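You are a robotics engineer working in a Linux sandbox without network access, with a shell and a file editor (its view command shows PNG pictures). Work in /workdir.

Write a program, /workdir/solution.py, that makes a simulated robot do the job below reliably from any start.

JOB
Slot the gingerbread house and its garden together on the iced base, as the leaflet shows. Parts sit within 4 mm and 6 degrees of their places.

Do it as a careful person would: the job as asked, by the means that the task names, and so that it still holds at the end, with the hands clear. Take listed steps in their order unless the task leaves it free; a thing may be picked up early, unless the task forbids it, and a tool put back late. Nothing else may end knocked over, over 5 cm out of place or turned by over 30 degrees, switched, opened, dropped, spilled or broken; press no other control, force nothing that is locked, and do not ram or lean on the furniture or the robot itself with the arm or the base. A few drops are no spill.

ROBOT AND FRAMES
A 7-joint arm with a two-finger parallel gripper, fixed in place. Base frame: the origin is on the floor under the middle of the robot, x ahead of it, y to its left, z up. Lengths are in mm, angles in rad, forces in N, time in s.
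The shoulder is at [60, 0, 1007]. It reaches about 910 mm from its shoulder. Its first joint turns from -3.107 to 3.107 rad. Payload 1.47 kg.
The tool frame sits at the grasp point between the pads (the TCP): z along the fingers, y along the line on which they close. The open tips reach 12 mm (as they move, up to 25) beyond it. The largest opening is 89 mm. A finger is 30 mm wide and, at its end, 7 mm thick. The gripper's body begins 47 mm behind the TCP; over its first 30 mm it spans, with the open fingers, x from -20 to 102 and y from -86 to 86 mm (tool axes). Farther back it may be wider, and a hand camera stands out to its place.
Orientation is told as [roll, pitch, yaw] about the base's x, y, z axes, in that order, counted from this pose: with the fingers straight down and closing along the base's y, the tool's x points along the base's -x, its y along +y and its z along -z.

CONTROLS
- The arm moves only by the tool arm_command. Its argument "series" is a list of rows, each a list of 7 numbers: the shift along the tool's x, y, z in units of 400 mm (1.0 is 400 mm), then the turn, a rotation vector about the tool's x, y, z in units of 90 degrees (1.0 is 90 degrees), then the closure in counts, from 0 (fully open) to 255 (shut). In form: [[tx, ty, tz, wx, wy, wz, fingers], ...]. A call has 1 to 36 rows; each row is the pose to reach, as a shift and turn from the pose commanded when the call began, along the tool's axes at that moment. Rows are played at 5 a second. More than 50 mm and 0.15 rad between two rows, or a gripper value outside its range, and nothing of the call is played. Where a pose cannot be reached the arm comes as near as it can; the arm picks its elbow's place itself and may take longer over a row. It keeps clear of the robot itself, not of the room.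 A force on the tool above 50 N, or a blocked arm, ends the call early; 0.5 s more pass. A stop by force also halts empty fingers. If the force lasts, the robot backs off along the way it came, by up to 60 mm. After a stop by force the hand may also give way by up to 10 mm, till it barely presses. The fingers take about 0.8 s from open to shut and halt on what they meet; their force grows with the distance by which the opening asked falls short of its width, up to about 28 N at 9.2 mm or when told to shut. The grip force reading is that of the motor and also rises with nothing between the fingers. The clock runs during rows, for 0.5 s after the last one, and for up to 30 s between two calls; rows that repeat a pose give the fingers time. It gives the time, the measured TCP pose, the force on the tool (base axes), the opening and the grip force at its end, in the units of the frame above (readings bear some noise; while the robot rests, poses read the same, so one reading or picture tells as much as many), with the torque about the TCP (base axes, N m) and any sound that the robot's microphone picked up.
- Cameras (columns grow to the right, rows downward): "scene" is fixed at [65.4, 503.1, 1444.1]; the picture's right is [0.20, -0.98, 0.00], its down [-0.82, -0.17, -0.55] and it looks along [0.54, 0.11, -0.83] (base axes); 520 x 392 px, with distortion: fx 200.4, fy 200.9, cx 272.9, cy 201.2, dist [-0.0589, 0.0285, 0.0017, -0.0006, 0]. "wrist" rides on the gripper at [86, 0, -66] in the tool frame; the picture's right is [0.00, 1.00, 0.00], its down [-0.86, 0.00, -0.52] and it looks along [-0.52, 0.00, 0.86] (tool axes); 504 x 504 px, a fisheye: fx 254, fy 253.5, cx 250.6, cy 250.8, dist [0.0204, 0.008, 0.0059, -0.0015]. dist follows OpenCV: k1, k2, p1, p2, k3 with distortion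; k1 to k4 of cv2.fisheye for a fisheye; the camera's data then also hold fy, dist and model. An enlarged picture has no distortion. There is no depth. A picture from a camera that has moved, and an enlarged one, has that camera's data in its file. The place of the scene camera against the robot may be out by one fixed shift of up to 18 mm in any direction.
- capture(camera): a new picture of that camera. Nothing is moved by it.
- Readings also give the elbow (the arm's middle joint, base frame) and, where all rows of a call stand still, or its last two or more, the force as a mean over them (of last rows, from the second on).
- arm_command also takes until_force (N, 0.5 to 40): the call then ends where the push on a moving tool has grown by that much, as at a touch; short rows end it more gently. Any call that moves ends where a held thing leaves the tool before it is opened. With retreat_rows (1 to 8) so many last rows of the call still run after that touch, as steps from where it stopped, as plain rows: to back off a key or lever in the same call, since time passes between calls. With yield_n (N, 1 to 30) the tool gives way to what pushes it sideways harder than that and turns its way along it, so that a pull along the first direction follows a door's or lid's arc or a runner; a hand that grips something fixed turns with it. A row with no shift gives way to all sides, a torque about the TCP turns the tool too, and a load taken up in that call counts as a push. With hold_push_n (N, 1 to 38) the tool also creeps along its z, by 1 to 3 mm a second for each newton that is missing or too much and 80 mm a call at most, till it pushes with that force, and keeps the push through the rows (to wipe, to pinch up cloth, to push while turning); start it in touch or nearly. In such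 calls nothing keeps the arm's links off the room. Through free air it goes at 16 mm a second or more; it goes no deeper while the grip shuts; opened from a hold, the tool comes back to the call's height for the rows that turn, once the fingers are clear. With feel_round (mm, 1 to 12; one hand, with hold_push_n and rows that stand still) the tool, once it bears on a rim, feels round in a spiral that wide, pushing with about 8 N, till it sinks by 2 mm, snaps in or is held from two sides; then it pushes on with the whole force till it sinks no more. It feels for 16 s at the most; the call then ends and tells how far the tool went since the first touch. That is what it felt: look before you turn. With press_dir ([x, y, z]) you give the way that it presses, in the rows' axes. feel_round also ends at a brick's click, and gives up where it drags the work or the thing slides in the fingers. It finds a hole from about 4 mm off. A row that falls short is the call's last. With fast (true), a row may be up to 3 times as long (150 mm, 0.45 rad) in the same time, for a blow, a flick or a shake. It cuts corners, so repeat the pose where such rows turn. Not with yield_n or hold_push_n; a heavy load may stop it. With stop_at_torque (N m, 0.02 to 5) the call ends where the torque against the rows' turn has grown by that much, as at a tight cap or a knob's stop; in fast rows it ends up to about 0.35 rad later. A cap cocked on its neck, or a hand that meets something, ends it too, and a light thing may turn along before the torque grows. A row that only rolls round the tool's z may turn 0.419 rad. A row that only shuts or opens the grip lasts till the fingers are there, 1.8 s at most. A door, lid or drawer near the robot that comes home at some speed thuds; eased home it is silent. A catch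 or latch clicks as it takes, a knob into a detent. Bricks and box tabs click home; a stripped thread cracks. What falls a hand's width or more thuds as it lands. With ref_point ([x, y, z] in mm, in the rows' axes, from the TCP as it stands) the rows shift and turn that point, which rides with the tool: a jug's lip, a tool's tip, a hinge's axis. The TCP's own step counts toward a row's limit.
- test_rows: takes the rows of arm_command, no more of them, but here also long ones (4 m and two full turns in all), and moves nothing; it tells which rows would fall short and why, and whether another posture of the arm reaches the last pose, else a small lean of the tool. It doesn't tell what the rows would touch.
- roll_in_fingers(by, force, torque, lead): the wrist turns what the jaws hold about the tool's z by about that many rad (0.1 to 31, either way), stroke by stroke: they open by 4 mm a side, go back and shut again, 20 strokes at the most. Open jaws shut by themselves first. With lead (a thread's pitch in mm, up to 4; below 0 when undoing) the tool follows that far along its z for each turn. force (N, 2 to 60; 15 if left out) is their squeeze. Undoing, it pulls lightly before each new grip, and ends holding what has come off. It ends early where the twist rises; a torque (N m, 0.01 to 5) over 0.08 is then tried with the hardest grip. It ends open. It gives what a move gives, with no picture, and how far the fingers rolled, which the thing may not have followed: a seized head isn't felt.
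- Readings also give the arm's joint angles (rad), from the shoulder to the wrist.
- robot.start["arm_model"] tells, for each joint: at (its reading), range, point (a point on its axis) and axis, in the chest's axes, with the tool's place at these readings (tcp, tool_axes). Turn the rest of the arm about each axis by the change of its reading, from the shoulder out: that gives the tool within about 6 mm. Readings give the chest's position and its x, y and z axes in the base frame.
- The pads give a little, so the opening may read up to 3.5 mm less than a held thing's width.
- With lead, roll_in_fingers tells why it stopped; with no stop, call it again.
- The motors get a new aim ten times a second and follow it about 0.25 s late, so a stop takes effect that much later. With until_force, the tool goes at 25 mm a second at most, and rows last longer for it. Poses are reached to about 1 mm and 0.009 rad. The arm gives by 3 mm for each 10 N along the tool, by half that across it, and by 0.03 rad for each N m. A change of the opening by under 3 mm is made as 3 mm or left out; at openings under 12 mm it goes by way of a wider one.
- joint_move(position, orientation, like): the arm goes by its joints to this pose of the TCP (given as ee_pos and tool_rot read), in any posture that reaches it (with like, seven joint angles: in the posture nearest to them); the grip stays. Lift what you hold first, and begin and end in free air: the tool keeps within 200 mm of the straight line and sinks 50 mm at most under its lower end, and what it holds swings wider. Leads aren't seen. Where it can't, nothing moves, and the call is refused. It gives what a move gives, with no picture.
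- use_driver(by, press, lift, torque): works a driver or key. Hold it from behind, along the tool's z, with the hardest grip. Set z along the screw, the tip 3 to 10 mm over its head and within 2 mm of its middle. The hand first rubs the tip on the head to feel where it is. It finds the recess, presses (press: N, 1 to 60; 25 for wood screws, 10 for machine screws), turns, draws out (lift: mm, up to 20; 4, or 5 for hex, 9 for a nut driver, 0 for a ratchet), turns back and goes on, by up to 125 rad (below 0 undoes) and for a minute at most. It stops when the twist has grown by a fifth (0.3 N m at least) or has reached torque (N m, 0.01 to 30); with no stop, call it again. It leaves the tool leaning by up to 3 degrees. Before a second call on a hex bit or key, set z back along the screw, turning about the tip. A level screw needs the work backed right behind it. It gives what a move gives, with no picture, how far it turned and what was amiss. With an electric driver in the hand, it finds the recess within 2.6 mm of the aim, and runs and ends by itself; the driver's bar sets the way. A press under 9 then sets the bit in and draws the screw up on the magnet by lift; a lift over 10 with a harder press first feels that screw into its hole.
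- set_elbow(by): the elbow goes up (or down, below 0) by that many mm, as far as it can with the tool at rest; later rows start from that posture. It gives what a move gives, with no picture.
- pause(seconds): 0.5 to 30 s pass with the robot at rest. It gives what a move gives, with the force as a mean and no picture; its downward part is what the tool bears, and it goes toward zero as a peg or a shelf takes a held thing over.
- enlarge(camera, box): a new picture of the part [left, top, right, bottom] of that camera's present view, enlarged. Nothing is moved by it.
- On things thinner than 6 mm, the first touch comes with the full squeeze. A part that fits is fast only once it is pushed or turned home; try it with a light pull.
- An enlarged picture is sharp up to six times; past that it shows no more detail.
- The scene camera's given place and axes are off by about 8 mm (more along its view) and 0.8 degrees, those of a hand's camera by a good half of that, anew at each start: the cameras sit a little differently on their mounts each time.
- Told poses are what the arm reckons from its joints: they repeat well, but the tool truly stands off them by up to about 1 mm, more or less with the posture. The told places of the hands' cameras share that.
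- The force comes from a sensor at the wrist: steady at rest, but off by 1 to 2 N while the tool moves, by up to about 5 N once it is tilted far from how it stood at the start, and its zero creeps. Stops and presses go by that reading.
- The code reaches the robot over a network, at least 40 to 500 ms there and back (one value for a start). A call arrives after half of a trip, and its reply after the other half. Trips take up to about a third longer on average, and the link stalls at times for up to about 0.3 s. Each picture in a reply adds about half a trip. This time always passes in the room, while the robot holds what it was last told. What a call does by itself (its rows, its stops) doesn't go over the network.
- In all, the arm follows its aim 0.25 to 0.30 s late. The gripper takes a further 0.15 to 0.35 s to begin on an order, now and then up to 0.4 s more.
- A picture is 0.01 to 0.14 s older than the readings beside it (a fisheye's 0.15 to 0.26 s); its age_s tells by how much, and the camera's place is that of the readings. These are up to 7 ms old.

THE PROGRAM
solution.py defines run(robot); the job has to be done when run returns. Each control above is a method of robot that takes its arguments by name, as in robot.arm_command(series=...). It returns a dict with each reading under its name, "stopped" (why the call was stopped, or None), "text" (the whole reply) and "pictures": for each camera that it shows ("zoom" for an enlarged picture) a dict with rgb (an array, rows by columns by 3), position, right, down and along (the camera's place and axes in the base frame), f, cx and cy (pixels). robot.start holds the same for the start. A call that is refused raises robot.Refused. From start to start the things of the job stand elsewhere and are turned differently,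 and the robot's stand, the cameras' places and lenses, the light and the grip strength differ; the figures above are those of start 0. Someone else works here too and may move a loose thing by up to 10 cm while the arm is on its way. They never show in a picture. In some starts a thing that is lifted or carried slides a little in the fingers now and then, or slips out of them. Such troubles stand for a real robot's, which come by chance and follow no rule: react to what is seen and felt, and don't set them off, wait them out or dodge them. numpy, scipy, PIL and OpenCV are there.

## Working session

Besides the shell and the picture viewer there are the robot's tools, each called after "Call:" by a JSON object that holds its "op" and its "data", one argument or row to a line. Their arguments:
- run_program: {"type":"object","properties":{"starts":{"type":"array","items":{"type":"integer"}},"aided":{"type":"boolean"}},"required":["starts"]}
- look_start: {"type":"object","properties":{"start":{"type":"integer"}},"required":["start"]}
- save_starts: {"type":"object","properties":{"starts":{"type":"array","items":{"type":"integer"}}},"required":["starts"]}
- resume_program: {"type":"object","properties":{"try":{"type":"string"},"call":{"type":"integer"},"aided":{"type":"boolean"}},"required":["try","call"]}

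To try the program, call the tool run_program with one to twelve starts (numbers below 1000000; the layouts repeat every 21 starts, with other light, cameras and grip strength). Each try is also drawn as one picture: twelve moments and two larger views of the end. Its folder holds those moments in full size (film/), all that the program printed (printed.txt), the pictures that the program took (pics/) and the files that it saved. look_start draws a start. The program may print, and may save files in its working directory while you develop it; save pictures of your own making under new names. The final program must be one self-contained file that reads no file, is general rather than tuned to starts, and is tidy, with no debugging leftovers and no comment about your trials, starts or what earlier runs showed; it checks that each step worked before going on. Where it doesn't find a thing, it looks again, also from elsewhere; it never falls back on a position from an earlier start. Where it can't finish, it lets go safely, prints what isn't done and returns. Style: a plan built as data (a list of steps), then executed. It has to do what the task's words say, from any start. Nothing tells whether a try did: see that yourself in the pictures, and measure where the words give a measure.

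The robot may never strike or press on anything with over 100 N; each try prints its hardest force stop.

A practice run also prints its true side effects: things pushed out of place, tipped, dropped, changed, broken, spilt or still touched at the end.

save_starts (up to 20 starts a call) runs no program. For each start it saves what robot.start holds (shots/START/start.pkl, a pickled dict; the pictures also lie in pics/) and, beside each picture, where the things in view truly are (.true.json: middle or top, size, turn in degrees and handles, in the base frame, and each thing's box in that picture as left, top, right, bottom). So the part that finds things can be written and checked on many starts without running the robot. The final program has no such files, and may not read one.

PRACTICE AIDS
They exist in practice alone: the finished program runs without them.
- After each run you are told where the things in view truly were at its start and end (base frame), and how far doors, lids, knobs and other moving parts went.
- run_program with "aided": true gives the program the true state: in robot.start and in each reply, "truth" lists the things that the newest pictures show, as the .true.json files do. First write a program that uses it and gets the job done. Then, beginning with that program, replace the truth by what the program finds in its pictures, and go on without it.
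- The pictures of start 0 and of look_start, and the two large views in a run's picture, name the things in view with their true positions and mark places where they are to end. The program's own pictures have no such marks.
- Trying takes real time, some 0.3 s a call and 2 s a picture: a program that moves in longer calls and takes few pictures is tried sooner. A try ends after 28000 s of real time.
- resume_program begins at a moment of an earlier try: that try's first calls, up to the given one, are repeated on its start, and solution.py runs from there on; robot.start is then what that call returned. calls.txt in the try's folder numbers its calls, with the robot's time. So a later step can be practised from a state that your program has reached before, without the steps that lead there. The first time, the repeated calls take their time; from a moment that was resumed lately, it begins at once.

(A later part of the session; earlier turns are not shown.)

Call:
{"op": "run_program", "data": {
  "starts": [165,166,167,168,169,170,171,159,160,162]
}}

```text
start 165: the program ran to its end; ended at 1425 s after 668 calls; force stops 0; side effects: none; picture: runs/053_start165/film.png
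truly, at the start (base frame, mm): iced house base middle [537.0, 75.0, 750.0], turned -95.0 degrees; gingerbread side wall middle [647.0, 480.0, 780.0], turned -90.0 degrees; gingerbread gable middle [707.0, 480.0, 803.0], turned -90.0 degrees; dark tree half middle [587.0, 514.0, 782.0], turned -90.0 degrees; light tree half middle [587.0, 380.0, 787.0], turned -90.0 degrees; gingerbread fence middle [527.0, 479.0, 767.0], turned -90.0 degrees; gingerbread roof panel middle [577.0, -162.0, 772.0], turned -89.0 degrees; candy cane middle [464.0, -142.0, 782.0], turned -89.0 degrees; gingerbread side wall middle [648.0, 348.0, 780.0], turned -90.0 degrees; gingerbread gable middle [708.0, 348.0, 803.0], turned -90.0 degrees; dark tree half middle [587.0, 448.0, 782.0], turned -90.0 degrees; light tree half middle [588.0, 314.0, 787.0], turned -90.0 degrees; gingerbread fence middle [528.0, 347.0, 767.0], turned -90.0 degrees; gingerbread roof panel middle [579.0, -290.0, 772.0], turned -89.0 degrees; candy cane middle [465.0, -202.0, 782.0], turned -89.0 degrees; chocolate door middle [472.0, 413.0, 773.0], turned -90.0 degrees
truly, at the end (base frame, mm): iced house base middle [538.0, 75.0, 750.0], turned -95.0 degrees; gingerbread side wall middle [573.0, 27.0, 783.0], turned -5.0 degrees; gingerbread gable middle [538.0, 76.0, 806.0], turned -95.0 degrees; dark tree half middle [493.0, -23.0, 785.0], turned -96.0 degrees; light tree half middle [512.0, 180.0, 790.0], turned -6.0 degrees; gingerbread fence middle [437.0, 6.0, 770.0], turned 85.0 degrees; gingerbread roof panel middle [581.0, 115.0, 840.0], turned 85.0 degrees; candy cane middle [484.0, 126.0, 784.0], turned 84.0 degrees; gingerbread gable middle [617.0, 68.0, 806.0], turned 85.0 degrees; dark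 tree half middle [512.0, 180.0, 785.0], turned -95.0 degrees; light tree half middle [494.0, -23.0, 790.0], turned -5.0 degrees; gingerbread fence middle [451.0, 161.0, 770.0], turned 85.0 degrees; gingerbread roof panel middle [574.0, 28.0, 840.0], turned -95.0 degrees; candy cane middle [475.0, 36.0, 784.0], turned -95.0 degrees; chocolate door middle [526.0, 76.0, 776.0], turned 85.0 degrees; sugar snowman middle [618.0, 181.0, 781.0], turned -95.0 degrees
The house and its garden are built.

start 166: the program ran to its end; ended at 1181 s after 588 calls; force stops 0; side effects: none; picture: runs/053_start166/film.png
truly, at the start (base frame, mm): iced house base middle [390.0, 406.0, 750.0], turned -48.0 degrees; gingerbread side wall middle [128.0, 699.0, 780.0], turned -36.0 degrees; gingerbread gable middle [164.0, 747.0, 803.0], turned -36.0 degrees; dark tree half middle [65.0, 671.0, 782.0], turned -36.0 degrees; light tree half middle [173.0, 591.0, 787.0], turned -36.0 degrees; gingerbread fence middle [57.0, 602.0, 767.0], turned -36.0 degrees; gingerbread roof panel middle [584.0, 252.0, 772.0], turned -42.0 degrees; candy cane middle [492.0, 183.0, 782.0], turned -42.0 degrees; gingerbread side wall middle [235.0, 621.0, 780.0], turned -36.0 degrees; gingerbread gable middle [270.0, 669.0, 803.0], turned -36.0 degrees; dark tree half middle [119.0, 632.0, 782.0], turned -36.0 degrees; light tree half middle [226.0, 552.0, 787.0], turned -36.0 degrees; gingerbread fence middle [163.0, 524.0, 767.0], turned -36.0 degrees; gingerbread roof panel middle [679.0, 166.0, 772.0], turned -42.0 degrees; candy cane middle [537.0, 143.0, 782.0], turned -42.0 degrees; chocolate door middle [78.0, 519.0, 773.0], turned -36.0 degrees
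truly, at the end (base frame, mm): iced house base middle [390.0, 406.0, 750.0], turned -48.0 degrees; gingerbread side wall middle [450.0, 400.0, 783.0], turned 42.0 degrees; gingerbread gable middle [390.0, 406.0, 806.0], turned -48.0 degrees; dark tree half middle [432.0, 307.0, 785.0], turned 133.0 degrees; light tree half middle [295.0, 458.0, 790.0], turned 42.0 degrees; gingerbread fence middle [373.0, 285.0, 770.0], turned 133.0 degrees; gingerbread roof panel middle [390.0, 465.0, 840.0], turned 132.0 degrees; candy cane middle [317.0, 401.0, 784.0], turned 133.0 degrees; gingerbread side wall middle [389.0, 467.0, 783.0], turned -138.0 degrees; gingerbread gable middle [449.0, 460.0, 806.0], turned 132.0 degrees; dark tree half middle [295.0, 458.0, 785.0], turned -48.0 degrees; light tree half middle [433.0, 307.0, 790.0], turned 42.0 degrees; gingerbread fence middle [267.0, 401.0, 770.0], turned 132.0 degrees; gingerbread roof panel middle [449.0, 401.0, 840.0], turned -48.0 degrees; candy cane middle [378.0, 335.0, 784.0], turned -47.0 degrees; chocolate door middle [382.0, 398.0, 776.0], turned 132.0 degrees
The house and its garden are built.

start 167: the program ran to its end; ended at 1420 s after 644 calls; force stops 0; side effects: none; picture: runs/053_start167/film.png
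truly, at the start (base frame, mm): iced house base middle [434.0, 448.0, 750.0], turned -44.0 degrees; gingerbread side wall middle [149.0, 753.0, 780.0], turned -31.0 degrees; gingerbread gable middle [179.0, 804.0, 803.0], turned -31.0 degrees; dark tree half middle [89.0, 718.0, 782.0], turned -31.0 degrees; light tree half middle [204.0, 650.0, 787.0], turned -31.0 degrees; gingerbread fence middle [87.0, 649.0, 767.0], turned -31.0 degrees; gingerbread roof panel middle [603.0, 282.0, 772.0], turned -40.0 degrees; candy cane middle [513.0, 209.0, 782.0], turned -40.0 degrees; gingerbread side wall middle [262.0, 685.0, 780.0], turned -31.0 degrees; gingerbread gable middle [293.0, 737.0, 803.0], turned -31.0 degrees; dark tree half middle [146.0, 685.0, 782.0], turned -31.0 degrees; light tree half middle [261.0, 616.0, 787.0], turned -31.0 degrees; gingerbread fence middle [201.0, 582.0, 767.0], turned -31.0 degrees; gingerbread roof panel middle [701.0, 199.0, 772.0], turned -40.0 degrees; candy cane middle [559.0, 171.0, 782.0], turned -40.0 degrees; chocolate door middle [116.0, 568.0, 773.0], turned -31.0 degrees
truly, at the end (base frame, mm): iced house base middle [434.0, 448.0, 750.0], turned -44.0 degrees; gingerbread side wall middle [494.0, 446.0, 783.0], turned -134.0 degrees; gingerbread gable middle [434.0, 449.0, 806.0], turned -44.0 degrees; dark tree half middle [482.0, 352.0, 785.0], turned -44.0 degrees; light tree half middle [336.0, 494.0, 790.0], turned 46.0 degrees; gingerbread fence middle [425.0, 326.0, 770.0], turned -44.0 degrees; gingerbread roof panel middle [430.0, 508.0, 840.0], turned -44.0 degrees; candy cane middle [361.0, 437.0, 784.0], turned 136.0 degrees; gingerbread side wall middle [429.0, 508.0, 783.0], turned -134.0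 degrees; gingerbread gable middle [489.0, 506.0, 806.0], turned -44.0 degrees; dark tree half middle [335.0, 494.0, 785.0], turned -44.0 degrees; light tree half middle [483.0, 353.0, 790.0], turned 46.0 degrees; gingerbread fence middle [312.0, 435.0, 770.0], turned 136.0 degrees; gingerbread roof panel middle [493.0, 448.0, 840.0], turned -44.0 degrees; candy cane middle [426.0, 376.0, 784.0], turned -44.0 degrees; chocolate door middle [425.0, 440.0, 776.0], turned 136.0 degrees
The house and its garden are built.

start 168: the program ran to its end; ended at 1220 s after 639 calls; force stops 0; side effects: none; picture: runs/053_start168/film.png
truly, at the start (base frame, mm): iced house base middle [436.0, 403.0, 750.0], turned -50.0 degrees; gingerbread side wall middle [181.0, 676.0, 780.0], turned -47.0 degrees; gingerbread gable middle [225.0, 717.0, 803.0], turned -47.0 degrees; dark tree half middle [114.0, 660.0, 782.0], turned -47.0 degrees; light tree half middle [205.0, 562.0, 787.0], turned -47.0 degrees; gingerbread fence middle [93.0, 595.0, 767.0], turned -47.0 degrees; gingerbread roof panel middle [646.0, 259.0, 772.0], turned -46.0 degrees; candy cane middle [550.0, 196.0, 782.0], turned -46.0 degrees; gingerbread side wall middle [271.0, 580.0, 780.0], turned -47.0 degrees; gingerbread gable middle [314.0, 621.0, 803.0], turned -47.0 degrees; dark tree half middle [159.0, 612.0, 782.0], turned -47.0 degrees; light tree half middle [250.0, 514.0, 787.0], turned -47.0 degrees; gingerbread fence middle [183.0, 498.0, 767.0], turned -47.0 degrees; gingerbread roof panel middle [736.0, 167.0, 772.0], turned -46.0 degrees; candy cane middle [592.0, 153.0, 782.0], turned -46.0 degrees; chocolate door middle [97.0, 509.0, 773.0], turned -47.0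 degrees
truly, at the end (base frame, mm): iced house base middle [436.0, 403.0, 750.0], turned -50.0 degrees; gingerbread side wall middle [495.0, 395.0, 783.0], turned -141.0 degrees; gingerbread gable middle [436.0, 404.0, 806.0], turned 130.0 degrees; dark tree half middle [474.0, 302.0, 785.0], turned 130.0 degrees; light tree half middle [344.0, 460.0, 790.0], turned 40.0 degrees; gingerbread fence middle [413.0, 283.0, 770.0], turned 130.0 degrees; gingerbread roof panel middle [438.0, 462.0, 840.0], turned 130.0 degrees; candy cane middle [362.0, 401.0, 784.0], turned 130.0 degrees; gingerbread side wall middle [437.0, 463.0, 783.0], turned 39.0 degrees; gingerbread gable middle [497.0, 455.0, 806.0], turned 130.0 degrees; dark tree half middle [344.0, 460.0, 785.0], turned -50.0 degrees; light tree half middle [474.0, 302.0, 790.0], turned 40.0 degrees; gingerbread fence middle [314.0, 404.0, 770.0], turned 130.0 degrees; gingerbread roof panel middle [495.0, 396.0, 840.0], turned -50.0 degrees; candy cane middle [420.0, 332.0, 784.0], turned -50.0 degrees; chocolate door middle [427.0, 395.0, 776.0], turned 130.0 degrees
The house and its garden are built.

start 169: the program ran to its end; ended at 1412 s after 669 calls; force stops 0; side effects: none; picture: runs/053_start169/film.png
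truly, at the start (base frame, mm): iced house base middle [456.0, 467.0, 750.0], turned -39.0 degrees; gingerbread side wall middle [180.0, 752.0, 780.0], turned -38.0 degrees; gingerbread gable middle [216.0, 800.0, 803.0], turned -38.0 degrees; dark tree half middle [116.0, 725.0, 782.0], turned -38.0 degrees; light tree half middle [222.0, 644.0, 787.0], turned -38.0 degrees; gingerbread fence middle [107.0, 657.0, 767.0], turned -38.0 degrees; gingerbread roof panel middle [639.0, 290.0, 772.0], turned -43.0 degrees; candy cane middle [546.0, 221.0, 782.0], turned -43.0 degrees; gingerbread side wall middle [284.0, 672.0, 780.0], turned -38.0 degrees; gingerbread gable middle [321.0, 719.0, 803.0], turned -38.0 degrees; dark tree half middle [169.0, 685.0, 782.0], turned -38.0 degrees; light tree half middle [275.0, 603.0, 787.0], turned -38.0 degrees; gingerbread fence middle [211.0, 576.0, 767.0], turned -38.0 degrees; gingerbread roof panel middle [733.0, 203.0, 772.0], turned -43.0 degrees; candy cane middle [590.0, 181.0, 782.0], turned -43.0 degrees; chocolate door middle [125.0, 573.0, 773.0], turned -38.0 degrees
truly, at the end (base frame, mm): iced house base middle [457.0, 467.0, 750.0], turned -39.0 degrees; gingerbread side wall middle [517.0, 469.0, 783.0], turned -129.0 degrees; gingerbread gable middle [457.0, 467.0, 806.0], turned -40.0 degrees; dark tree half middle [514.0, 375.0, 785.0], turned -39.0 degrees; light tree half middle [355.0, 506.0, 790.0], turned 51.0 degrees; gingerbread fence middle [457.0, 345.0, 770.0], turned -39.0 degrees; gingerbread roof panel middle [449.0, 526.0, 840.0], turned -40.0 degrees; candy cane middle [386.0, 452.0, 784.0], turned 141.0 degrees; gingerbread side wall middle [447.0, 526.0, 783.0], turned -129.0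 degrees; gingerbread gable middle [508.0, 529.0, 806.0], turned 141.0 degrees; dark tree half middle [355.0, 505.0, 785.0], turned -39.0 degrees; light tree half middle [513.0, 376.0, 790.0], turned 51.0 degrees; gingerbread fence middle [336.0, 444.0, 770.0], turned 140.0 degrees; gingerbread roof panel middle [516.0, 470.0, 840.0], turned -40.0 degrees; candy cane middle [455.0, 394.0, 784.0], turned -39.0 degrees; chocolate door middle [449.0, 458.0, 776.0], turned -39.0 degrees
The house and its garden are built.

start 170: the program ran to its end; ended at 1504 s after 795 calls; force stops 0; side effects: none; picture: runs/053_start170/film.png
truly, at the start (base frame, mm): iced house base middle [410.0, 432.0, 750.0], turned 137.0 degrees; gingerbread side wall middle [157.0, 773.0, 780.0], turned -48.0 degrees; gingerbread gable middle [202.0, 814.0, 803.0], turned -48.0 degrees; dark tree half middle [90.0, 758.0, 782.0], turned -48.0 degrees; light tree half middle [180.0, 659.0, 787.0], turned -48.0 degrees; gingerbread fence middle [68.0, 693.0, 767.0], turned -48.0 degrees; gingerbread roof panel middle [605.0, 274.0, 772.0], turned -45.0 degrees; candy cane middle [510.0, 209.0, 782.0], turned -45.0 degrees; gingerbread side wall middle [246.0, 675.0, 780.0], turned -48.0 degrees; gingerbread gable middle [290.0, 716.0, 803.0], turned -48.0 degrees; dark tree half middle [134.0, 709.0, 782.0], turned -48.0 degrees; light tree half middle [224.0, 610.0, 787.0], turned -48.0 degrees; gingerbread fence middle [157.0, 595.0, 767.0], turned -48.0 degrees; gingerbread roof panel middle [696.0, 184.0, 772.0], turned -45.0 degrees; candy cane middle [552.0, 167.0, 782.0], turned -45.0 degrees; chocolate door middle [72.0, 607.0, 773.0], turned -48.0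 degrees
truly, at the end (base frame, mm): iced house base middle [410.0, 432.0, 750.0], turned 137.0 degrees; gingerbread side wall middle [350.0, 433.0, 783.0], turned 47.0 degrees; gingerbread gable middle [411.0, 432.0, 806.0], turned -43.0 degrees; dark tree half middle [359.0, 527.0, 785.0], turned 138.0 degrees; light tree half middle [509.0, 389.0, 790.0], turned 47.0 degrees; gingerbread fence middle [417.0, 554.0, 770.0], turned 137.0 degrees; gingerbread roof panel middle [415.0, 373.0, 840.0], turned 137.0 degrees; candy cane middle [483.0, 444.0, 784.0], turned -42.0 degrees; gingerbread side wall middle [416.0, 373.0, 783.0], turned 47.0 degrees; gingerbread gable middle [357.0, 373.0, 806.0], turned 137.0 degrees; dark tree half middle [509.0, 389.0, 785.0], turned 137.0 degrees; light tree half middle [359.0, 527.0, 790.0], turned 47.0 degrees; gingerbread fence middle [532.0, 449.0, 770.0], turned -43.0 degrees; gingerbread roof panel middle [351.0, 432.0, 840.0], turned 137.0 degrees; candy cane middle [417.0, 506.0, 784.0], turned 138.0 degrees; sugar snowman middle [445.0, 304.0, 781.0], turned 135.0 degrees
The house and its garden are built.

start 171: the program ran to its end; ended at 1325 s after 670 calls; force stops 0; side effects: none; picture: runs/053_start171/film.png
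truly, at the start (base frame, mm): iced house base middle [429.0, 365.0, 750.0], turned -51.0 degrees; gingerbread side wall middle [227.0, 728.0, 780.0], turned -42.0 degrees; gingerbread gable middle [267.0, 773.0, 803.0], turned -42.0 degrees; dark tree half middle [162.0, 706.0, 782.0], turned -42.0 degrees; light tree half middle [261.0, 617.0, 787.0], turned -42.0 degrees; gingerbread fence middle [147.0, 639.0, 767.0], turned -42.0 degrees; gingerbread roof panel middle [668.0, 253.0, 772.0], turned -43.0 degrees; candy cane middle [575.0, 185.0, 782.0], turned -43.0 degrees; gingerbread side wall middle [325.0, 640.0, 780.0], turned -42.0 degrees; gingerbread gable middle [365.0, 684.0, 803.0], turned -42.0 degrees; dark tree half middle [211.0, 662.0, 782.0], turned -42.0 degrees; light tree half middle [310.0, 573.0, 787.0], turned -42.0 degrees; gingerbread fence middle [245.0, 551.0, 767.0], turned -42.0 degrees; gingerbread roof panel middle [762.0, 166.0, 772.0], turned -43.0 degrees; candy cane middle [619.0, 144.0, 782.0], turned -43.0 degrees; chocolate door middle [159.0, 554.0, 773.0], turned -42.0 degrees
truly, at the end (base frame, mm): iced house base middle [429.0, 365.0, 750.0], turned -51.0 degrees; gingerbread side wall middle [489.0, 356.0, 783.0], turned 39.0 degrees; gingerbread gable middle [429.0, 365.0, 806.0], turned 129.0 degrees; dark tree half middle [466.0, 264.0, 785.0], turned 129.0 degrees; light tree half middle [338.0, 422.0, 790.0], turned 39.0 degrees; gingerbread fence middle [405.0, 245.0, 770.0], turned 129.0 degrees; gingerbread roof panel middle [433.0, 424.0, 840.0], turned 129.0 degrees; candy cane middle [356.0, 364.0, 784.0], turned 129.0 degrees; gingerbread side wall middle [431.0, 425.0, 783.0], turned -141.0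 degrees; gingerbread gable middle [492.0, 415.0, 806.0], turned 129.0 degrees; dark tree half middle [338.0, 423.0, 785.0], turned -51.0 degrees; light tree half middle [466.0, 264.0, 790.0], turned 39.0 degrees; gingerbread fence middle [307.0, 367.0, 770.0], turned 129.0 degrees; gingerbread roof panel middle [488.0, 356.0, 840.0], turned -51.0 degrees; candy cane middle [413.0, 294.0, 784.0], turned -51.0 degrees; chocolate door middle [420.0, 357.0, 776.0], turned 129.0 degrees
The house and its garden are built.

start 159: the program ran to its end; ended at 1624 s after 827 calls; force stops 0; side effects: none; picture: runs/053_start159/film.png
truly, at the start (base frame, mm): iced house base middle [411.0, 411.0, 750.0], turned -51.0 degrees; gingerbread side wall middle [164.0, 746.0, 780.0], turned -33.0 degrees; gingerbread gable middle [197.0, 796.0, 803.0], turned -33.0 degrees; dark tree half middle [103.0, 714.0, 782.0], turned -33.0 degrees; light tree half middle [216.0, 641.0, 787.0], turned -33.0 degrees; gingerbread fence middle [100.0, 645.0, 767.0], turned -33.0 degrees; gingerbread roof panel middle [640.0, 280.0, 772.0], turned -47.0 degrees; candy cane middle [542.0, 219.0, 782.0], turned -47.0 degrees; gingerbread side wall middle [275.0, 674.0, 780.0], turned -33.0 degrees; gingerbread gable middle [308.0, 725.0, 803.0], turned -33.0 degrees; dark tree half middle [159.0, 678.0, 782.0], turned -33.0 degrees; light tree half middle [272.0, 606.0, 787.0], turned -33.0 degrees; gingerbread fence middle [211.0, 573.0, 767.0], turned -33.0 degrees; gingerbread roof panel middle [727.0, 186.0, 772.0], turned -47.0 degrees; candy cane middle [583.0, 176.0, 782.0], turned -47.0 degrees; chocolate door middle [125.0, 563.0, 773.0], turned -33.0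 degrees
truly, at the end (base frame, mm): iced house base middle [411.0, 411.0, 750.0], turned -51.0 degrees; gingerbread side wall middle [471.0, 401.0, 783.0], turned -141.0 degrees; gingerbread gable middle [411.0, 412.0, 806.0], turned -51.0 degrees; dark tree half middle [448.0, 309.0, 785.0], turned -52.0 degrees; light tree half middle [320.0, 470.0, 790.0], turned 39.0 degrees; gingerbread fence middle [387.0, 292.0, 770.0], turned 128.0 degrees; gingerbread roof panel middle [414.0, 470.0, 840.0], turned 129.0 degrees; candy cane middle [338.0, 410.0, 784.0], turned 128.0 degrees; gingerbread side wall middle [414.0, 471.0, 783.0], turned -141.0 degrees; gingerbread gable middle [473.0, 462.0, 806.0], turned 129.0 degrees; dark tree half middle [320.0, 469.0, 785.0], turned -52.0 degrees; light tree half middle [448.0, 310.0, 790.0], turned 38.0 degrees; gingerbread fence middle [289.0, 413.0, 770.0], turned 128.0 degrees; gingerbread roof panel middle [470.0, 403.0, 840.0], turned -51.0 degrees; candy cane middle [394.0, 339.0, 784.0], turned -52.0 degrees; chocolate door middle [402.0, 403.0, 776.0], turned 128.0 degrees
The house and its garden are built.

start 160: the program ran to its end; ended at 3600 s after 1947 calls; force stops 0; side effects: gh cane1 is still touched; picture: runs/053_start160/film.png
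truly, at the start (base frame, mm): iced house base middle [450.0, 322.0, 750.0], turned -49.0 degrees; gingerbread side wall middle [245.0, 676.0, 780.0], turned -39.0 degrees; gingerbread gable middle [283.0, 723.0, 803.0], turned -39.0 degrees; dark tree half middle [181.0, 651.0, 782.0], turned -39.0 degrees; light tree half middle [285.0, 567.0, 787.0], turned -39.0 degrees; gingerbread fence middle [169.0, 583.0, 767.0], turned -39.0 degrees; gingerbread roof panel middle [675.0, 171.0, 772.0], turned -46.0 degrees; candy cane middle [579.0, 108.0, 782.0], turned -46.0 degrees; gingerbread side wall middle [347.0, 593.0, 780.0], turned -39.0 degrees; gingerbread gable middle [385.0, 640.0, 803.0], turned -39.0 degrees; dark tree half middle [232.0, 610.0, 782.0], turned -39.0 degrees; light tree half middle [336.0, 525.0, 787.0], turned -39.0 degrees; gingerbread fence middle [272.0, 500.0, 767.0], turned -39.0 degrees; gingerbread roof panel middle [765.0, 79.0, 772.0], turned -46.0 degrees; candy cane middle [621.0, 65.0, 782.0], turned -46.0 degrees; chocolate door middle [186.0, 499.0, 773.0], turned -39.0 degrees
truly, at the end (base frame, mm): iced house base middle [431.0, 313.0, 750.0], turned -47.0 degrees; gingerbread side wall middle [491.0, 308.0, 783.0], turned 43.0 degrees; gingerbread gable middle [431.0, 314.0, 806.0], turned -47.0 degrees; light tree half middle [337.0, 366.0, 790.0], turned 43.0 degrees; gingerbread fence middle [415.0, 193.0, 770.0], turned 133.0 degrees; gingerbread roof panel middle [432.0, 373.0, 840.0], turned 133.0 degrees; candy cane middle [358.0, 308.0, 784.0], turned 134.0 degrees; gingerbread side wall middle [431.0, 374.0, 783.0], turned 43.0 degrees; gingerbread gable middle [490.0, 367.0, 806.0], turned -48.0 degrees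; dark tree half middle [336.0, 366.0, 785.0], turned -47.0 degrees; light tree half middle [475.0, 215.0, 790.0], turned 43.0 degrees; gingerbread fence middle [309.0, 308.0, 770.0], turned -47.0 degrees; gingerbread roof panel middle [490.0, 309.0, 840.0], turned -47.0 degrees; candy cane middle [414.0, 259.0, 805.0], turned 44.0 degrees; chocolate door middle [422.0, 306.0, 776.0], turned -47.0 degrees; sugar snowman middle [407.0, 444.0, 781.0], turned -48.0 degrees
TIME UP

start 162: the program ran to its end; ended at 1798 s after 930 calls; force stops 0; side effects: none; picture: runs/053_start162/film.png
truly, at the start (base frame, mm): iced house base middle [494.0, 374.0, 750.0], turned -46.0 degrees; gingerbread side wall middle [307.0, 728.0, 780.0], turned -62.0 degrees; gingerbread gable middle [361.0, 756.0, 803.0], turned -62.0 degrees; dark tree half middle [239.0, 730.0, 782.0], turned -62.0 degrees; light tree half middle [301.0, 612.0, 787.0], turned -62.0 degrees; gingerbread fence middle [201.0, 672.0, 767.0], turned -62.0 degrees; gingerbread roof panel middle [679.0, 227.0, 772.0], turned -43.0 degrees; candy cane middle [586.0, 159.0, 782.0], turned -43.0 degrees; gingerbread side wall middle [369.0, 611.0, 780.0], turned -62.0 degrees; gingerbread gable middle [422.0, 639.0, 803.0], turned -62.0 degrees; dark tree half middle [269.0, 672.0, 782.0], turned -62.0 degrees; light tree half middle [332.0, 553.0, 787.0], turned -62.0 degrees; gingerbread fence middle [263.0, 556.0, 767.0], turned -62.0 degrees; gingerbread roof panel middle [773.0, 140.0, 772.0], turned -43.0 degrees; candy cane middle [630.0, 119.0, 782.0], turned -43.0 degrees; chocolate door middle [183.0, 588.0, 773.0], turned -62.0 degrees
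truly, at the end (base frame, mm): iced house base middle [494.0, 374.0, 750.0], turned -46.0 degrees; gingerbread side wall middle [554.0, 369.0, 783.0], turned -136.0 degrees; gingerbread gable middle [494.0, 374.0, 806.0], turned -46.0 degrees; dark tree half middle [541.0, 276.0, 785.0], turned -46.0 degrees; light tree half middle [398.0, 423.0, 790.0], turned 44.0 degrees; gingerbread fence middle [482.0, 253.0, 770.0], turned -46.0 degrees; gingerbread roof panel middle [493.0, 434.0, 840.0], turned -46.0 degrees; candy cane middle [421.0, 366.0, 784.0], turned 130.0 degrees; gingerbread side wall middle [491.0, 434.0, 783.0], turned -136.0 degrees; gingerbread gable middle [552.0, 429.0, 806.0], turned -46.0 degrees; dark tree half middle [398.0, 423.0, 785.0], turned -46.0 degrees; light tree half middle [540.0, 277.0, 790.0], turned 44.0 degrees; gingerbread fence middle [372.0, 364.0, 770.0], turned 134.0 degrees; gingerbread roof panel middle [553.0, 370.0, 840.0], turned -46.0 degrees; candy cane middle [484.0, 301.0, 784.0], turned -47.0 degrees; chocolate door middle [485.0, 366.0, 776.0], turned -46.0 degrees
The house and its garden are built.
```

```bash
cd /workdir && grep -E "TROUBLE|DONE|MOVE|INSPECT|SOUND " runs/053_start160/dev.log | cut -c1-170 | head -120
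```

```text
 150.7 MOVE left side wall
 306.6 DONE left side wall [-0.  0.  0. -0. -0. -0.] rounds 2
 306.6 MOVE right side wall
 364.1 DONE right side wall [-0. -0.  0. -0.  0. -0.] rounds 1
 364.1 MOVE door
 485.2 DONE door [ 0.  0.  0. -0. -0. -0.] rounds 1
 485.2 MOVE back gable
 500.0 TROUBLE the fingers met something at the back gable
 592.5 DONE back gable [-0.  0. -0. -0. -0. -0.] rounds 2
 592.5 MOVE front gable
 604.0 TROUBLE the fingers met something at the front gable
 686.2 DONE front gable [ 0.  0.  0. -0.  0.  0.] rounds 2
 686.2 MOVE snowman
 697.2 TROUBLE the snowman isn't where it was
1005.7 DONE snowman [-0.  0.  0.  0. -0.  0.] rounds 6
1005.7 MOVE left roof panel
1065.0 DONE left roof panel [-0.  0.  0.  0. -0.  0.] rounds 1
1065.0 MOVE right roof panel
1117.0 DONE right roof panel [-0. -0.  0.  0.  0. -0.] rounds 1
1117.0 MOVE chimney
1158.5 DONE chimney [-0.  0.  0. -0.  0. -0.] rounds 1
1158.5 MOVE left dark tree half
1211.4 DONE left dark tree half [ 0.  0.  0.  0.  0. -0.] rounds 1
1211.4 MOVE right dark tree half
1265.2 DONE right dark tree half [ 0.  0.  0. -0.  0. -0.] rounds 1
1265.2 MOVE left light tree half
1322.7 DONE left light tree half [ 0. -0.  0.  0.  0. -0.] rounds 1
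1322.7 MOVE right light tree half
1342.5 TROUBLE the arm didn't get through
1573.3 DONE right light tree half [ 0. -0.  0.  0.  0. -0.] rounds 4
1573.3 MOVE left candy cane
1624.6 DONE left candy cane [-0.43 -0.    0.02  0.    5.5  -0.  ] rounds 1
1624.6 MOVE right candy cane
1672.5 DONE right candy cane [-0.43  0.    0.02  0.    5.5   0.  ] rounds 1
1672.5 MOVE left fence
1691.6 TROUBLE the arm didn't get through
2071.8 DONE left fence [ 0.  0.  0.  0. -0. -0.] rounds 5
2071.8 MOVE right fence
2122.2 DONE right fence [ 0. -0.  0.  0. -0. -0.] rounds 1
2122.2 INSPECT
2253.5 MOVE left candy cane
3007.5 TROUBLE the left candy cane isn't where it was put
3315.8 DONE left candy cane [-0.43 -0.    0.02  0.    5.5  -0.  ] rounds 6
3315.8 MOVE right candy cane
3448.1 TROUBLE the fingers missed the right candy cane
3509.1 TROUBLE the fingers missed the right candy cane
```

View /workdir/runs/053_start160/film.png

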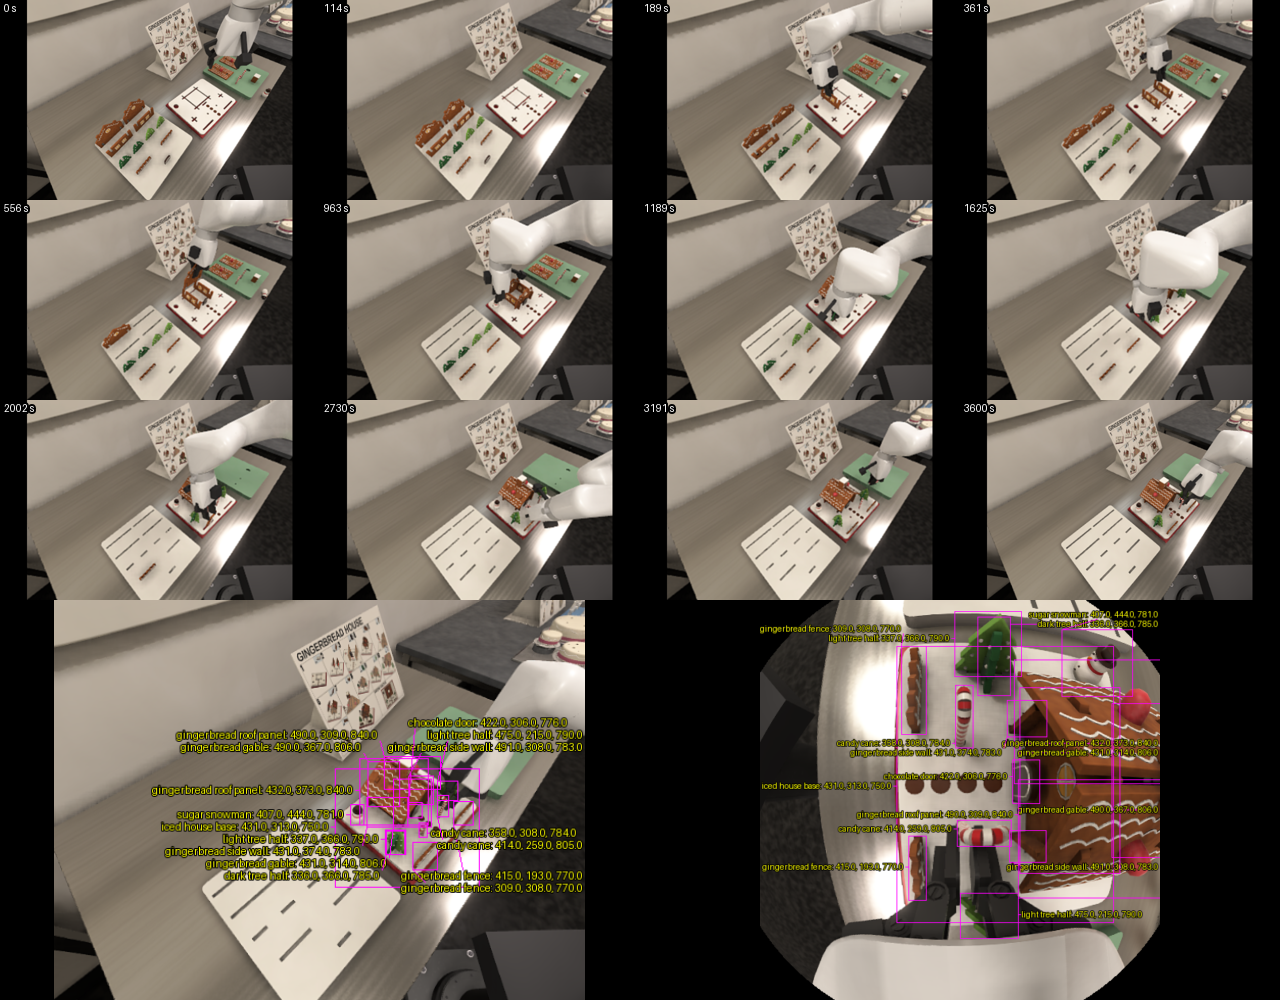

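```bash
cd /workdir && cat dev/story.sh; dev/story.sh 053_start160 2120 2420 170 90
```

```text
#!/bin/bash
# story.sh RUN t0 t1 [width] [max]
awk -v a=$2 -v b=$3 '$1>=a && $1<=b' /workdir/runs/$1/dev.log | grep -E "${6:-MOVE|DROPS|TROUBLE|RECOG|left the|DONE|FAILED|SLID|examined|closed|misfits|inspected|way_up|Error|SOUND }" | sed -E 's/np.float64//; s/np\.//g; s/array//g; s/ +/ /g; s/stopped in row//; s/the force on the tool changed by as much as was ask/force/; s/the held thing left the tool; the commanded pose is/LEFT/' | cut -c1-${4:-130} | head -${5:-70}
2122.2 examined True [-0.5 -0.4 -0.6 0.1 -0.1 0.1] 
2122.2 DONE right fence [ 0. -0. 0. 0. -0. -0.] rounds 1
2122.2 inspected left side wall True
2122.2 inspected right side wall True
2129.3 examined True [-0.2 -0.4 0.7 -0.1 0. -1.2] 
2129.3 inspected door True
2129.3 inspected back gable True
2129.3 inspected front gable True
2144.4 examined True [-1.1 -0.8 1.2 -1.2 0.3 -0.4] 
2144.4 inspected snowman True
2144.4 inspected left roof panel True
2144.4 inspected right roof panel True
2154.3 examined True [-0.1 0.4 0.1 -0.3 0. 0.1] 
2154.3 inspected chimney True
2154.3 inspected left dark tree half True
2154.3 inspected right dark tree half True
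2164.4 examined True [ 0.2 0.3 -0.5 -0.1 0.4 0.5] 
2164.4 inspected left light tree half True
2173.7 examined True [-0.1 -0.7 0. -1.1 -0.4 -1.7] 
2173.7 inspected right light tree half True
2183.3 examined True [ 0.1 0.8 0.7 6.8 7.5 -14.6] 
2196.8 examined True [ -0.4 0.9 0.7 6.5 8.2 -16.5] 
2196.8 inspected left candy cane False
2206.1 examined True [ 0.1 -1.1 0.6 -7.7 7.7 14.3] 
2223.6 examined True [ 0.1 -1.1 0.9 -7. 8.3 16.2] 
2223.6 inspected right candy cane False
2240.6 examined True [-0.6 -0.6 -0.1 -1.2 0.2 0.2] 
2240.6 inspected left fence True
2253.5 examined True [-0.8 0.8 -0.3 2. 0. 0. ] 
2253.5 inspected right fence True
2253.5 MOVE left candy cane
2299.2 closed 7.9 F 22.2 joints [ 0.41 0.11 0.39 2.55 -1.25 0.33 1.46]
```

```bash
cd /workdir && for s in 165 166 167 168 169 170 171 159 162; do echo "== $s"; grep -E "TROUBLE" runs/053_start$s/dev.log | cut -c1-100; grep -E "DONE.*(cane|snowman)" runs/053_start$s/dev.log | cut -c1-120; awk '/INSPECT/{f=1} f&&/MOVE/' runs/053_start$s/dev.log; done
```

```text
== 165
 605.8 DONE snowman [ 0. -0.  0. -0.  0. -0.] rounds 1
1106.4 DONE left candy cane [-0.43 -0.    0.02 -0.    5.5   0.  ] rounds 1
1160.1 DONE right candy cane [-0.43  0.    0.02 -0.    5.5   0.  ] rounds 1
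== 166
 475.7 DONE snowman [-0.  0.  0. -0.  0.  0.] rounds 1
 917.3 DONE left candy cane [-0.43 -0.    0.02  0.    5.5  -0.  ] rounds 1
 966.1 DONE right candy cane [-0.43 -0.    0.02  0.    5.5   0.  ] rounds 1
== 167
 641.5 DONE snowman [ 0. -0.  0.  0. -0. -0.] rounds 1
1135.0 DONE left candy cane [-0.43 -0.    0.02  0.    5.5   0.  ] rounds 1
1189.5 DONE right candy cane [-0.43  0.    0.02  0.    5.5  -0.  ] rounds 1
== 168
 544.9 DONE snowman [ 0. -0.  0. -0.  0.  0.] rounds 1
 950.6 DONE left candy cane [-0.43 -0.    0.02 -0.    5.5  -0.  ] rounds 1
 996.5 DONE right candy cane [-0.43  0.    0.02  0.    5.5   0.  ] rounds 1
== 169
 463.5 TROUBLE the snowman isn't where it was
 726.0 DONE snowman [ 0. -0.  0. -0.  0. -0.] rounds 5
1145.3 DONE left candy cane [-0.43 -0.    0.02 -0.    5.5   0.  ] rounds 1
1193.5 DONE right candy cane [-0.43  0.    0.02 -0.    5.5  -0.  ] rounds 1
== 170
 356.9 TROUBLE the fingers met something at the back gable
 807.2 TROUBLE the right roof panel isn't where it was
 740.2 DONE snowman [ 0. -0.  0. -0. -0. -0.] rounds 3
1257.9 DONE left candy cane [-0.43 -0.    0.02 -0.    5.5   0.  ] rounds 1
1307.1 DONE right candy cane [-0.43  0.    0.02 -0.    5.5  -0.  ] rounds 1
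== 171
 303.6 TROUBLE the fingers met something at the back gable
 606.1 DONE snowman [ 0. -0.  0. -0. -0.  0.] rounds 1
1059.7 DONE left candy cane [-0.43 -0.    0.02  0.    5.5  -0.  ] rounds 1
1108.9 DONE right candy cane [-0.43  0.    0.02  0.    5.5  -0.  ] rounds 1
== 159
1380.7 TROUBLE the left candy cane slipped out
1435.0 TROUBLE the left candy cane isn't where it was
 531.5 DONE snowman [ 0. -0.  0. -0.  0.  0.] rounds 1
 957.6 DONE left candy cane [-0.43 -0.    0.02  0.    5.5  -0.  ] rounds 1
1003.5 DONE right candy cane [-0.43  0.    0.02  0.    5.5   0.  ] rounds 1
1616.7 DONE left candy cane [-0.43 -0.    0.02  0.    5.5   0.  ] rounds 5
1304.1 MOVE left candy cane
== 162
 655.0 TROUBLE the arm didn't get through
 937.6 TROUBLE the left roof panel isn't where it was
1083.8 TROUBLE the arm didn't get through
 925.6 DONE snowman [ 0. -0.  0. -0.  0.  0.] rounds 8
1460.1 DONE left candy cane [-0.43 -0.    0.02 -0.    5.5  -0.  ] rounds 1
1531.2 DONE right candy cane [-0.43  0.    0.02 -0.    5.5  -0.  ] rounds 1
```

```bash
cd /workdir && for s in 165 166 167 168 169 170 171 159 160 162; do echo "== $s"; grep -B3 -E "(DONE|inspected).*cane" runs/053_start$s/dev.log | grep examined | cut -c1-100; done
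```

```text
== 165
1106.4   examined True [ 0.8 -1.4  0.6 -1.1  4.4 -0.3] 
1160.1   examined True [ 0.2  0.5  0.3  0.4  4.8 -0.5] 
1386.3   examined True [ 0.2 -0.4  0.6 -1.8  5.  -1.9] 
1395.3   examined True [-0.4  0.6  0.5  2.2  5.3  2.8] 
== 166
 917.3   examined True [ 0.1 -1.1  0.8 -0.9  5.   0.2] 
 966.1   examined True [-0.2 -0.   0.6  0.3  5.2  0.5] 
1139.0   examined True [ 0.6  0.2  0.7  0.1  4.7 -0.8] 
1150.3   examined True [ 0.5 -0.6  0.7 -1.5  4.8  0.7] 
== 167
1135.0   examined True [-0.6  0.4  0.7 -0.2  5.5 -0.9] 
1189.5   examined True [-0.2 -0.7  0.6 -0.9  5.5  0.7] 
1376.9   examined True [ 0.4  0.1  0.6 -1.7  4.8 -0.6] 
1388.8   examined True [ 0.3 -0.3  0.6 -1.1  4.8  0.7] 
== 168
 950.6   examined True [-0.2  0.3  0.5 -0.1  5.5 -0.6] 
 996.5   examined True [-0.5 -0.2  0.8 -0.5  5.3  0.8] 
1181.9   examined True [-0.1  0.1  0.3 -1.7  5.2 -0.6] 
1192.5   examined True [ 0.  -0.1  0.5 -0.9  5.2  1.8] 
== 169
1145.3   examined True [-0.5  0.3  0.7  0.8  5.7 -0.1] 
1193.5   examined True [-0.6 -0.1  0.7 -0.7  5.6  0.4] 
1370.8   examined True [-0.1 -0.   0.3  1.6  5.1 -1. ] 
1383.8   examined True [-0.3  0.1  0.4 -1.5  5.2  2.2] 
== 170
1257.9   examined True [ 0.1  0.7  0.9  0.8  5.  -0.2] 
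1307.1   examined True [-0.6 -0.7  0.7  0.2  5.5  1. ] 
1459.0   examined True [-0.1  0.3  0.5 -0.   5.2 -0.8] 
1466.8   examined True [ 0.1 -0.3  0.2  1.1  5.   1.9] 
== 171
1059.7   examined True [ 1.6 -0.2  0.5  0.   3.4  0.4] 
1108.9   examined True [ 1.1  0.9  0.6  0.7  4.2 -0.2] 
1283.9   examined True [ 1.   1.   0.6  1.9  4.4 -0.6] 
1295.1   examined True [ 0.5 -0.4  0.5 -1.5  4.7  0.5] 
== 159
 957.6   examined True [-0.5  0.2  0.4  0.6  5.7 -1.4] 
1003.5   examined True [-0.4 -0.9  0.5 -0.6  5.3  0.4] 
1273.6   examined True [ -0.4   0.9   0.4   7.2   8.6 -15.4] 
1283.0   examined True [ 0.8 -0.3  0.3  0.2  4.3  0.1] 
1616.7   examined True [ 0.2 -0.1  0.4  0.2  4.8 -1.9] 
== 160
1624.6   examined True [ 0.2 -0.9  0.6 -0.4  4.7  0.2] 
1672.5   examined True [0.4 0.8 0.8 0.5 5.  0.1] 
1763.0   examined True [0.5 0.1 0.4 1.8 4.5 0.3] 
1772.9   examined True [ 0.4 -0.2  0.3 -0.3  4.6 -0.1] 
2196.8   examined True [ -0.4   0.9   0.7   6.5   8.2 -16.5] 
2223.6   examined True [ 0.1 -1.1  0.9 -7.   8.3 16.2] 
3107.7   examined True [ 0.7 -1.2  0.8 -7.   8.  16.5] 
3315.8   examined True [-0.1 -0.   0.4 -0.1  5.1  0.7] 
== 162
1010.4   examined True [-242.7   24.    -3.     1.7    0.4 -176.7] 
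1022.8   examined True [233.7 -20.5  -3.    0.    1.2   1.5] 
1129.8   examined True [-243.8   25.3   -3.     1.4    0.  -176. ] 
1460.1   examined True [-0.3  0.4  0.8 -0.1  5.4 -1.3] 
1531.2   examined True [-0.5 -0.5  0.5 -1.4  5.5  0.7] 
1765.9   examined True [ 0.  -0.   0.7 -1.8  5.  -3.5] 
1775.1   examined True [-0.3 -0.2  0.5 -1.2  5.1  1.1] 
```

```bash
cd /workdir && dev/story.sh 053_start160 1620 2125 170 70; grep -n "CANE" -A3 src/20_shapes.py | head -60
```

```text
1624.6 examined True [ 0.2 -0.9 0.6 -0.4 4.7 0.2] 
1624.6 DONE left candy cane [-0.43 -0. 0.02 0. 5.5 -0. ] rounds 1
1624.6 MOVE right candy cane
1640.1 closed 7.9 F 21.8 joints [-0.28 0.63 0.42 1.64 -0.1 1.05 -2.21]
1672.5 examined True [0.4 0.8 0.8 0.5 5. 0.1] 
1672.5 DONE right candy cane [-0.43 0. 0.02 0. 5.5 0. ] rounds 1
1672.5 MOVE left fence
1687.4 closed 5.8 F 20.7 joints [ 0.55 0.49 0.68 2.08 -0.46 0.72 -0.83]
1691.6 STOP  6: LEFT [0.5, 0.7, 0.3] w 1.1
1691.6 TROUBLE the arm didn't get through
1705.4 examined False [-172.9 36.2 -2.3 -0.2 -0.1 3.1] 
1719.2 RECOGNISE (True_, True_) [277. 416. 767.] [253.6 423.1 760.9] [0. 1. 0.02] 
1737.4 examined True [-128. 31.9 12.1 90. 1.9 1.9] 
1740.8 misfits base ['left side wall', 'right side wall', 'door', 'back gable', 'front gable', 'left dark tree half', 'right dark tree half', 'left candy cane', 'right ca
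1740.8 inspected left side wall True
1740.8 inspected right side wall True
1753.4 examined True [-0.6 -0.1 -0. 0.1 0.1 -1. ] 
1753.4 inspected door True
1753.4 inspected back gable True
1753.4 inspected front gable True
1753.4 inspected left dark tree half True
1753.4 inspected right dark tree half True
1763.0 examined True [0.5 0.1 0.4 1.8 4.5 0.3] 
1763.0 inspected left candy cane True
1772.9 examined True [ 0.4 -0.2 0.3 -0.3 4.6 -0.1] 
1772.9 inspected right candy cane True
1779.1 misfits rack []
1794.2 closed 33.8 F 7.6 joints [ 1.6 0.96 -0.04 1.39 -0.67 1.74 2.6 ]
1797.0 closed 33.5 F 11.3 joints [ 1.6 0.96 -0.04 1.39 -0.67 1.74 2.6 ]
1797.0 way_up [ 0. 0. 30.]
1968.7 examined True [-130.7 15.2 10.2 89.9 3.6 3.6] 
1983.1 closed 34.6 F 8.3 joints [ 1.55 0.91 0.06 1.48 -0.72 1.72 2.66]
1985.8 closed 33.8 F 12.0 joints [ 1.55 0.91 0.06 1.48 -0.72 1.72 2.66]
1985.8 way_up [ 0. 0. 30.]
2023.3 examined True [-18.9 0.1 35.5 -0.1 89.9 -1.2] 
2040.8 closed 5.8 F 10.6 joints [ 0.09 0.36 0.36 2.29 0.87 1.02 -2.52]
2071.8 examined True [-0.6 0.1 -0. -0.1 -0.3 0.3] 
2071.8 DONE left fence [ 0. 0. 0. 0. -0. -0.] rounds 5
2071.8 MOVE right fence
2088.9 closed 5.8 F 20.7 joints [ 1.11 0.6 0.35 1.79 -0.27 0.79 -0.76]
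2122.2 examined True [-0.5 -0.4 -0.6 0.1 -0.1 0.1] 
2122.2 DONE right fence [ 0. -0. 0. 0. -0. -0.] rounds 1
2122.2 inspected left side wall True
2122.2 inspected right side wall True
92:CANE = candy_cane()
93-SNOWMAN = sugar_snowman()
94-BASE = iced_base()
95-RACK = parts_rack()
```

```bash
cd /workdir && cat src/75_insert.py
```

```text
# ---------------------------------------------------------------------------------------------
# Setting a part in by sight and touch
# ---------------------------------------------------------------------------------------------

class Guess:
    """The odds of where an opening truly is, counted from where it is seen to be."""

    CELL = 0.1
    GRID = np.stack(np.meshgrid(*[np.arange(-50, 51) * CELL] * 2, indexing="ij"), -1)

    def __init__(self, window, across, doubt):
        """The sight is surer across the pads than along them."""
        self.window = window
        distance = np.hypot(self.GRID @ across / 0.7, self.GRID @ (across[1], -across[0]) / 1.1) / doubt
        self.odds, self.hints = (1 + distance ** 2 / 4) ** -3, 1.0

    def best(self):
        size = 2 * np.round(self.window / self.CELL) + 1
        chance = uniform_filter(self.odds * (0.15 + self.hints), size, mode="constant")
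        chance = gaussian_filter(chance, 0.3 / self.CELL, mode="constant")
        return self.GRID[np.unravel_index(chance.argmax(), chance.shape)]

    def rule_out(self, offset, widening, far_end, force):
        """Takes in that the part met something at the offset.

        far_end holds the log odds that its +x end did. A force that is well aslant points to the opening.
        """
        miss, push = offset - self.GRID, np.linalg.norm(force[:2])
        along, across = np.moveaxis(expit((self.window + widening - np.abs(miss)) / 0.15), -1, 0)
        self.odds *= 0.05 + 0.5 * (1 - across) + across * (1 - along) * expit(far_end * np.sign(miss[..., 0]))
        self.odds /= self.odds.sum()
        trust = ramp(push, 0.5, 1.5) * ramp(push / max(force[2], 1), 0.25, 0.42)
        self.hints *= np.minimum(1, 2 * expit(-2 * trust * (miss @ unit(force[:2]))))


class Insertion:
    """Brings the held part over a place, lines it up by sight and lowers it by touch.

    Levels are heights over the place. The last rim that the part has to pass is sharp, so there it
    goes down step by step: at rest the wrist feels a touch too light to turn the part in the fingers.
    By then the part has sunk by about the give.
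    """

    TOUCH, PRESS, STEP, GIVE = 1.3, 3.0, 1.2, 0.9

    def __init__(self, scene, part):
        self.scene, self.arm, self.part, self.hold = scene, scene.mover.arm, part, part.parent
        self.place, self.doubt = self.hold.place, 1 if self.hold.origin.parent else 1.5
        self.rim = DEPTH if self.place.interlocks else self.place.entry

    def over(self, level, offset=(0, 0)):
        """The tool's pose that has the part at that level and offset."""
        return self.place.goal(offset, level) @ inverse(self.part.pose) @ self.arm.pose

    def error(self):
        return between(self.place.pose, self.part.pose @ inverse(self.place.stance))

    def level(self):
        return self.error()[2]

    def check_grip(self):
        if not self.arm.holds(self.hold.width):
            raise Trouble(f"the {self.part.name} slipped out")

    def look(self, wary=False):
        """Measures the part and the base. Tells whether the part seems to have slid in the fingers."""
        self.check_grip()
        before = self.hold.local
        if not self.scene.measure_held(self.part, self.place, wary):
            raise Trouble("the base isn't where it was")
        slip = between(before, self.hold.local)
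        return abs(slip[2]) > 2.5 or abs(slip[4]) > 3 * DEG

    def line_up(self, level, offset):
        for _ in range(3):
            if np.linalg.norm(self.error()[3:]) > 0.3 * DEG:
                self.arm.settle(self.over(level, offset), self.place.pose[:3, 2])

    def lower(self, level, offset, step):
        way = [self.over(self.level() - 1, offset), self.over(level, offset)]
        return self.arm.follow(way, step=step, until_force=self.PRESS)

    def lift(self, level):
        self.arm.follow([shift(*(level - self.level()) * self.place.pose[:3, 2]) @ self.arm.pose], step=2.5)

    def load(self, rest):
        """The force and the torque on the tool since it read so, in the place's axes."""
        return (self.arm.wrench - rest) @ self.place.pose[:3, :3]

    def feel_down(self, top, bottom, offset):
        """Steps down till the part bears on something. Tells whether it does."""
        rest = self.arm.wrench
        return any(not self.arm.send([self.over(level, offset)] * 3) or self.load(rest)[0, 2] > self.TOUCH
                   for level in np.arange(top, bottom, -self.STEP))

    def probe(self, offset):
        """Lowers the part at the offset till it meets something. Returns the load then."""
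        rest = self.arm.wrench
        if self.level() > self.rim + 9:
            if self.place.interlocks and self.level() > self.place.entry:
                self.line_up(self.place.entry + 5, offset)
            if not self.lower(self.rim + 5, offset, 1.8):
                return self.load(rest)
            self.look()
        self.line_up(self.rim + 4.5, offset)
        rest = self.arm.wrench
        if not self.feel_down(self.rim + 2 * self.STEP, self.rim - 4, offset):
            self.lower(-2.5, offset, 0.9)
        return self.load(rest)

    def sound(self, top):
        """Touches the base beside the opening, till sight and touch agree on how far the part reaches down.

        Tells whether they differed.
        """
        beside = (0, 8)
        for attempt in range(3):
            self.lift(top)
            self.arm.follow([self.over(top, beside)], step=2.5, swing=0.03)
            self.feel_down(top - self.STEP, self.rim - 12, beside)
            self.check_grip()
            early, top = self.level() - self.rim + self.GIVE, self.rim + 8
            if abs(early) < 2:
                self.lift(self.rim + 4.5)
                return attempt > 0
            self.hold.let_out(early)
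            self.lift(top)
            self.look(wary=True)
        return True

    def far_end(self, force, torque):
        """The log odds that the foot of the part was met at its +x end, and not at the other."""
        points, goal = carry(self.place.stance, self.part.shape.points), self.place.pose
        half = points[points[:, 2] < 1, 0].max() * (self.rim == DEPTH)
        x, _, z = carry(inverse(goal), self.arm.pose[:3, 3]) - self.error()[:3]
        spot_x = x + (-z * force[0] - torque[1]) / max(force[2], self.TOUCH)
        return np.clip(2 * half * spot_x / 30 ** 2, -2.5, 2.5)

    def first_guess(self):
        return Guess(self.place.window, unit(self.hold.pose[:3, 1] @ self.place.pose[:3, :2]), self.doubt)

    def may_let_go(self, attempt):
        """Tells whether the part is in, or at least so far between its fellows that it can't fall.

        With each touch it may creep up in the fingers, so later it has to go deeper.
        """
        early = self.level() - self.rim
        if self.place.interlocks and attempt > 4:
            return early < 3
        return early < (14 if not self.rim else -4.8 if attempt < 3 else -7.2)

    def lean(self):
        """Tips the part as its weight would, so that it doesn't roll round when it is let go."""
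        T, kind = self.part.pose, self.part.kind
        if kind.lean:
            self.arm.send([T @ kind.settles @ inverse(T) @ self.arm.aim] * 3)

    def run(self):
        """Tells whether the part went in."""
        entry, in_slot = self.place.entry, self.place.entry == DEPTH
        self.scene.mover.travel(self.over(entry + 18))
        if self.place.parent is None:
            self.lower(0.8, (0, 0), 1.2)
            return True
        if self.look(wary=True) and in_slot:
            self.sound(self.rim + 14)
        elif apart(self.arm.pose, self.over(entry + 14))[0] > 6:
            self.arm.follow([self.over(entry + 16)], step=4)
        guess = self.first_guess()
        for attempt in range(8 if self.hold.lay_level or self.place.interlocks else 28):
            force, torque = self.probe(guess.best())
            self.check_grip()
            if self.may_let_go(attempt):
                self.lean()
                return True
            early = self.level() - self.rim + self.GIVE
            guess.rule_out(self.error()[:2], 1.2 * (early > 15), self.far_end(force, torque), force)
            if self.place.interlocks and 2.5 < early < 14:
                self.hold.let_out(early)
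                guess = self.first_guess()
            elif in_slot and (abs(early) > 2 or attempt % 5 == 1) and self.sound(self.level() + DEPTH + 3):
                guess = self.first_guess()
            self.lift(max(self.level(), self.rim) + 4.5)
            if self.look(wary=attempt % 2 or self.hold.felt) and in_slot:
                self.sound(self.rim + 9)
        return False
```

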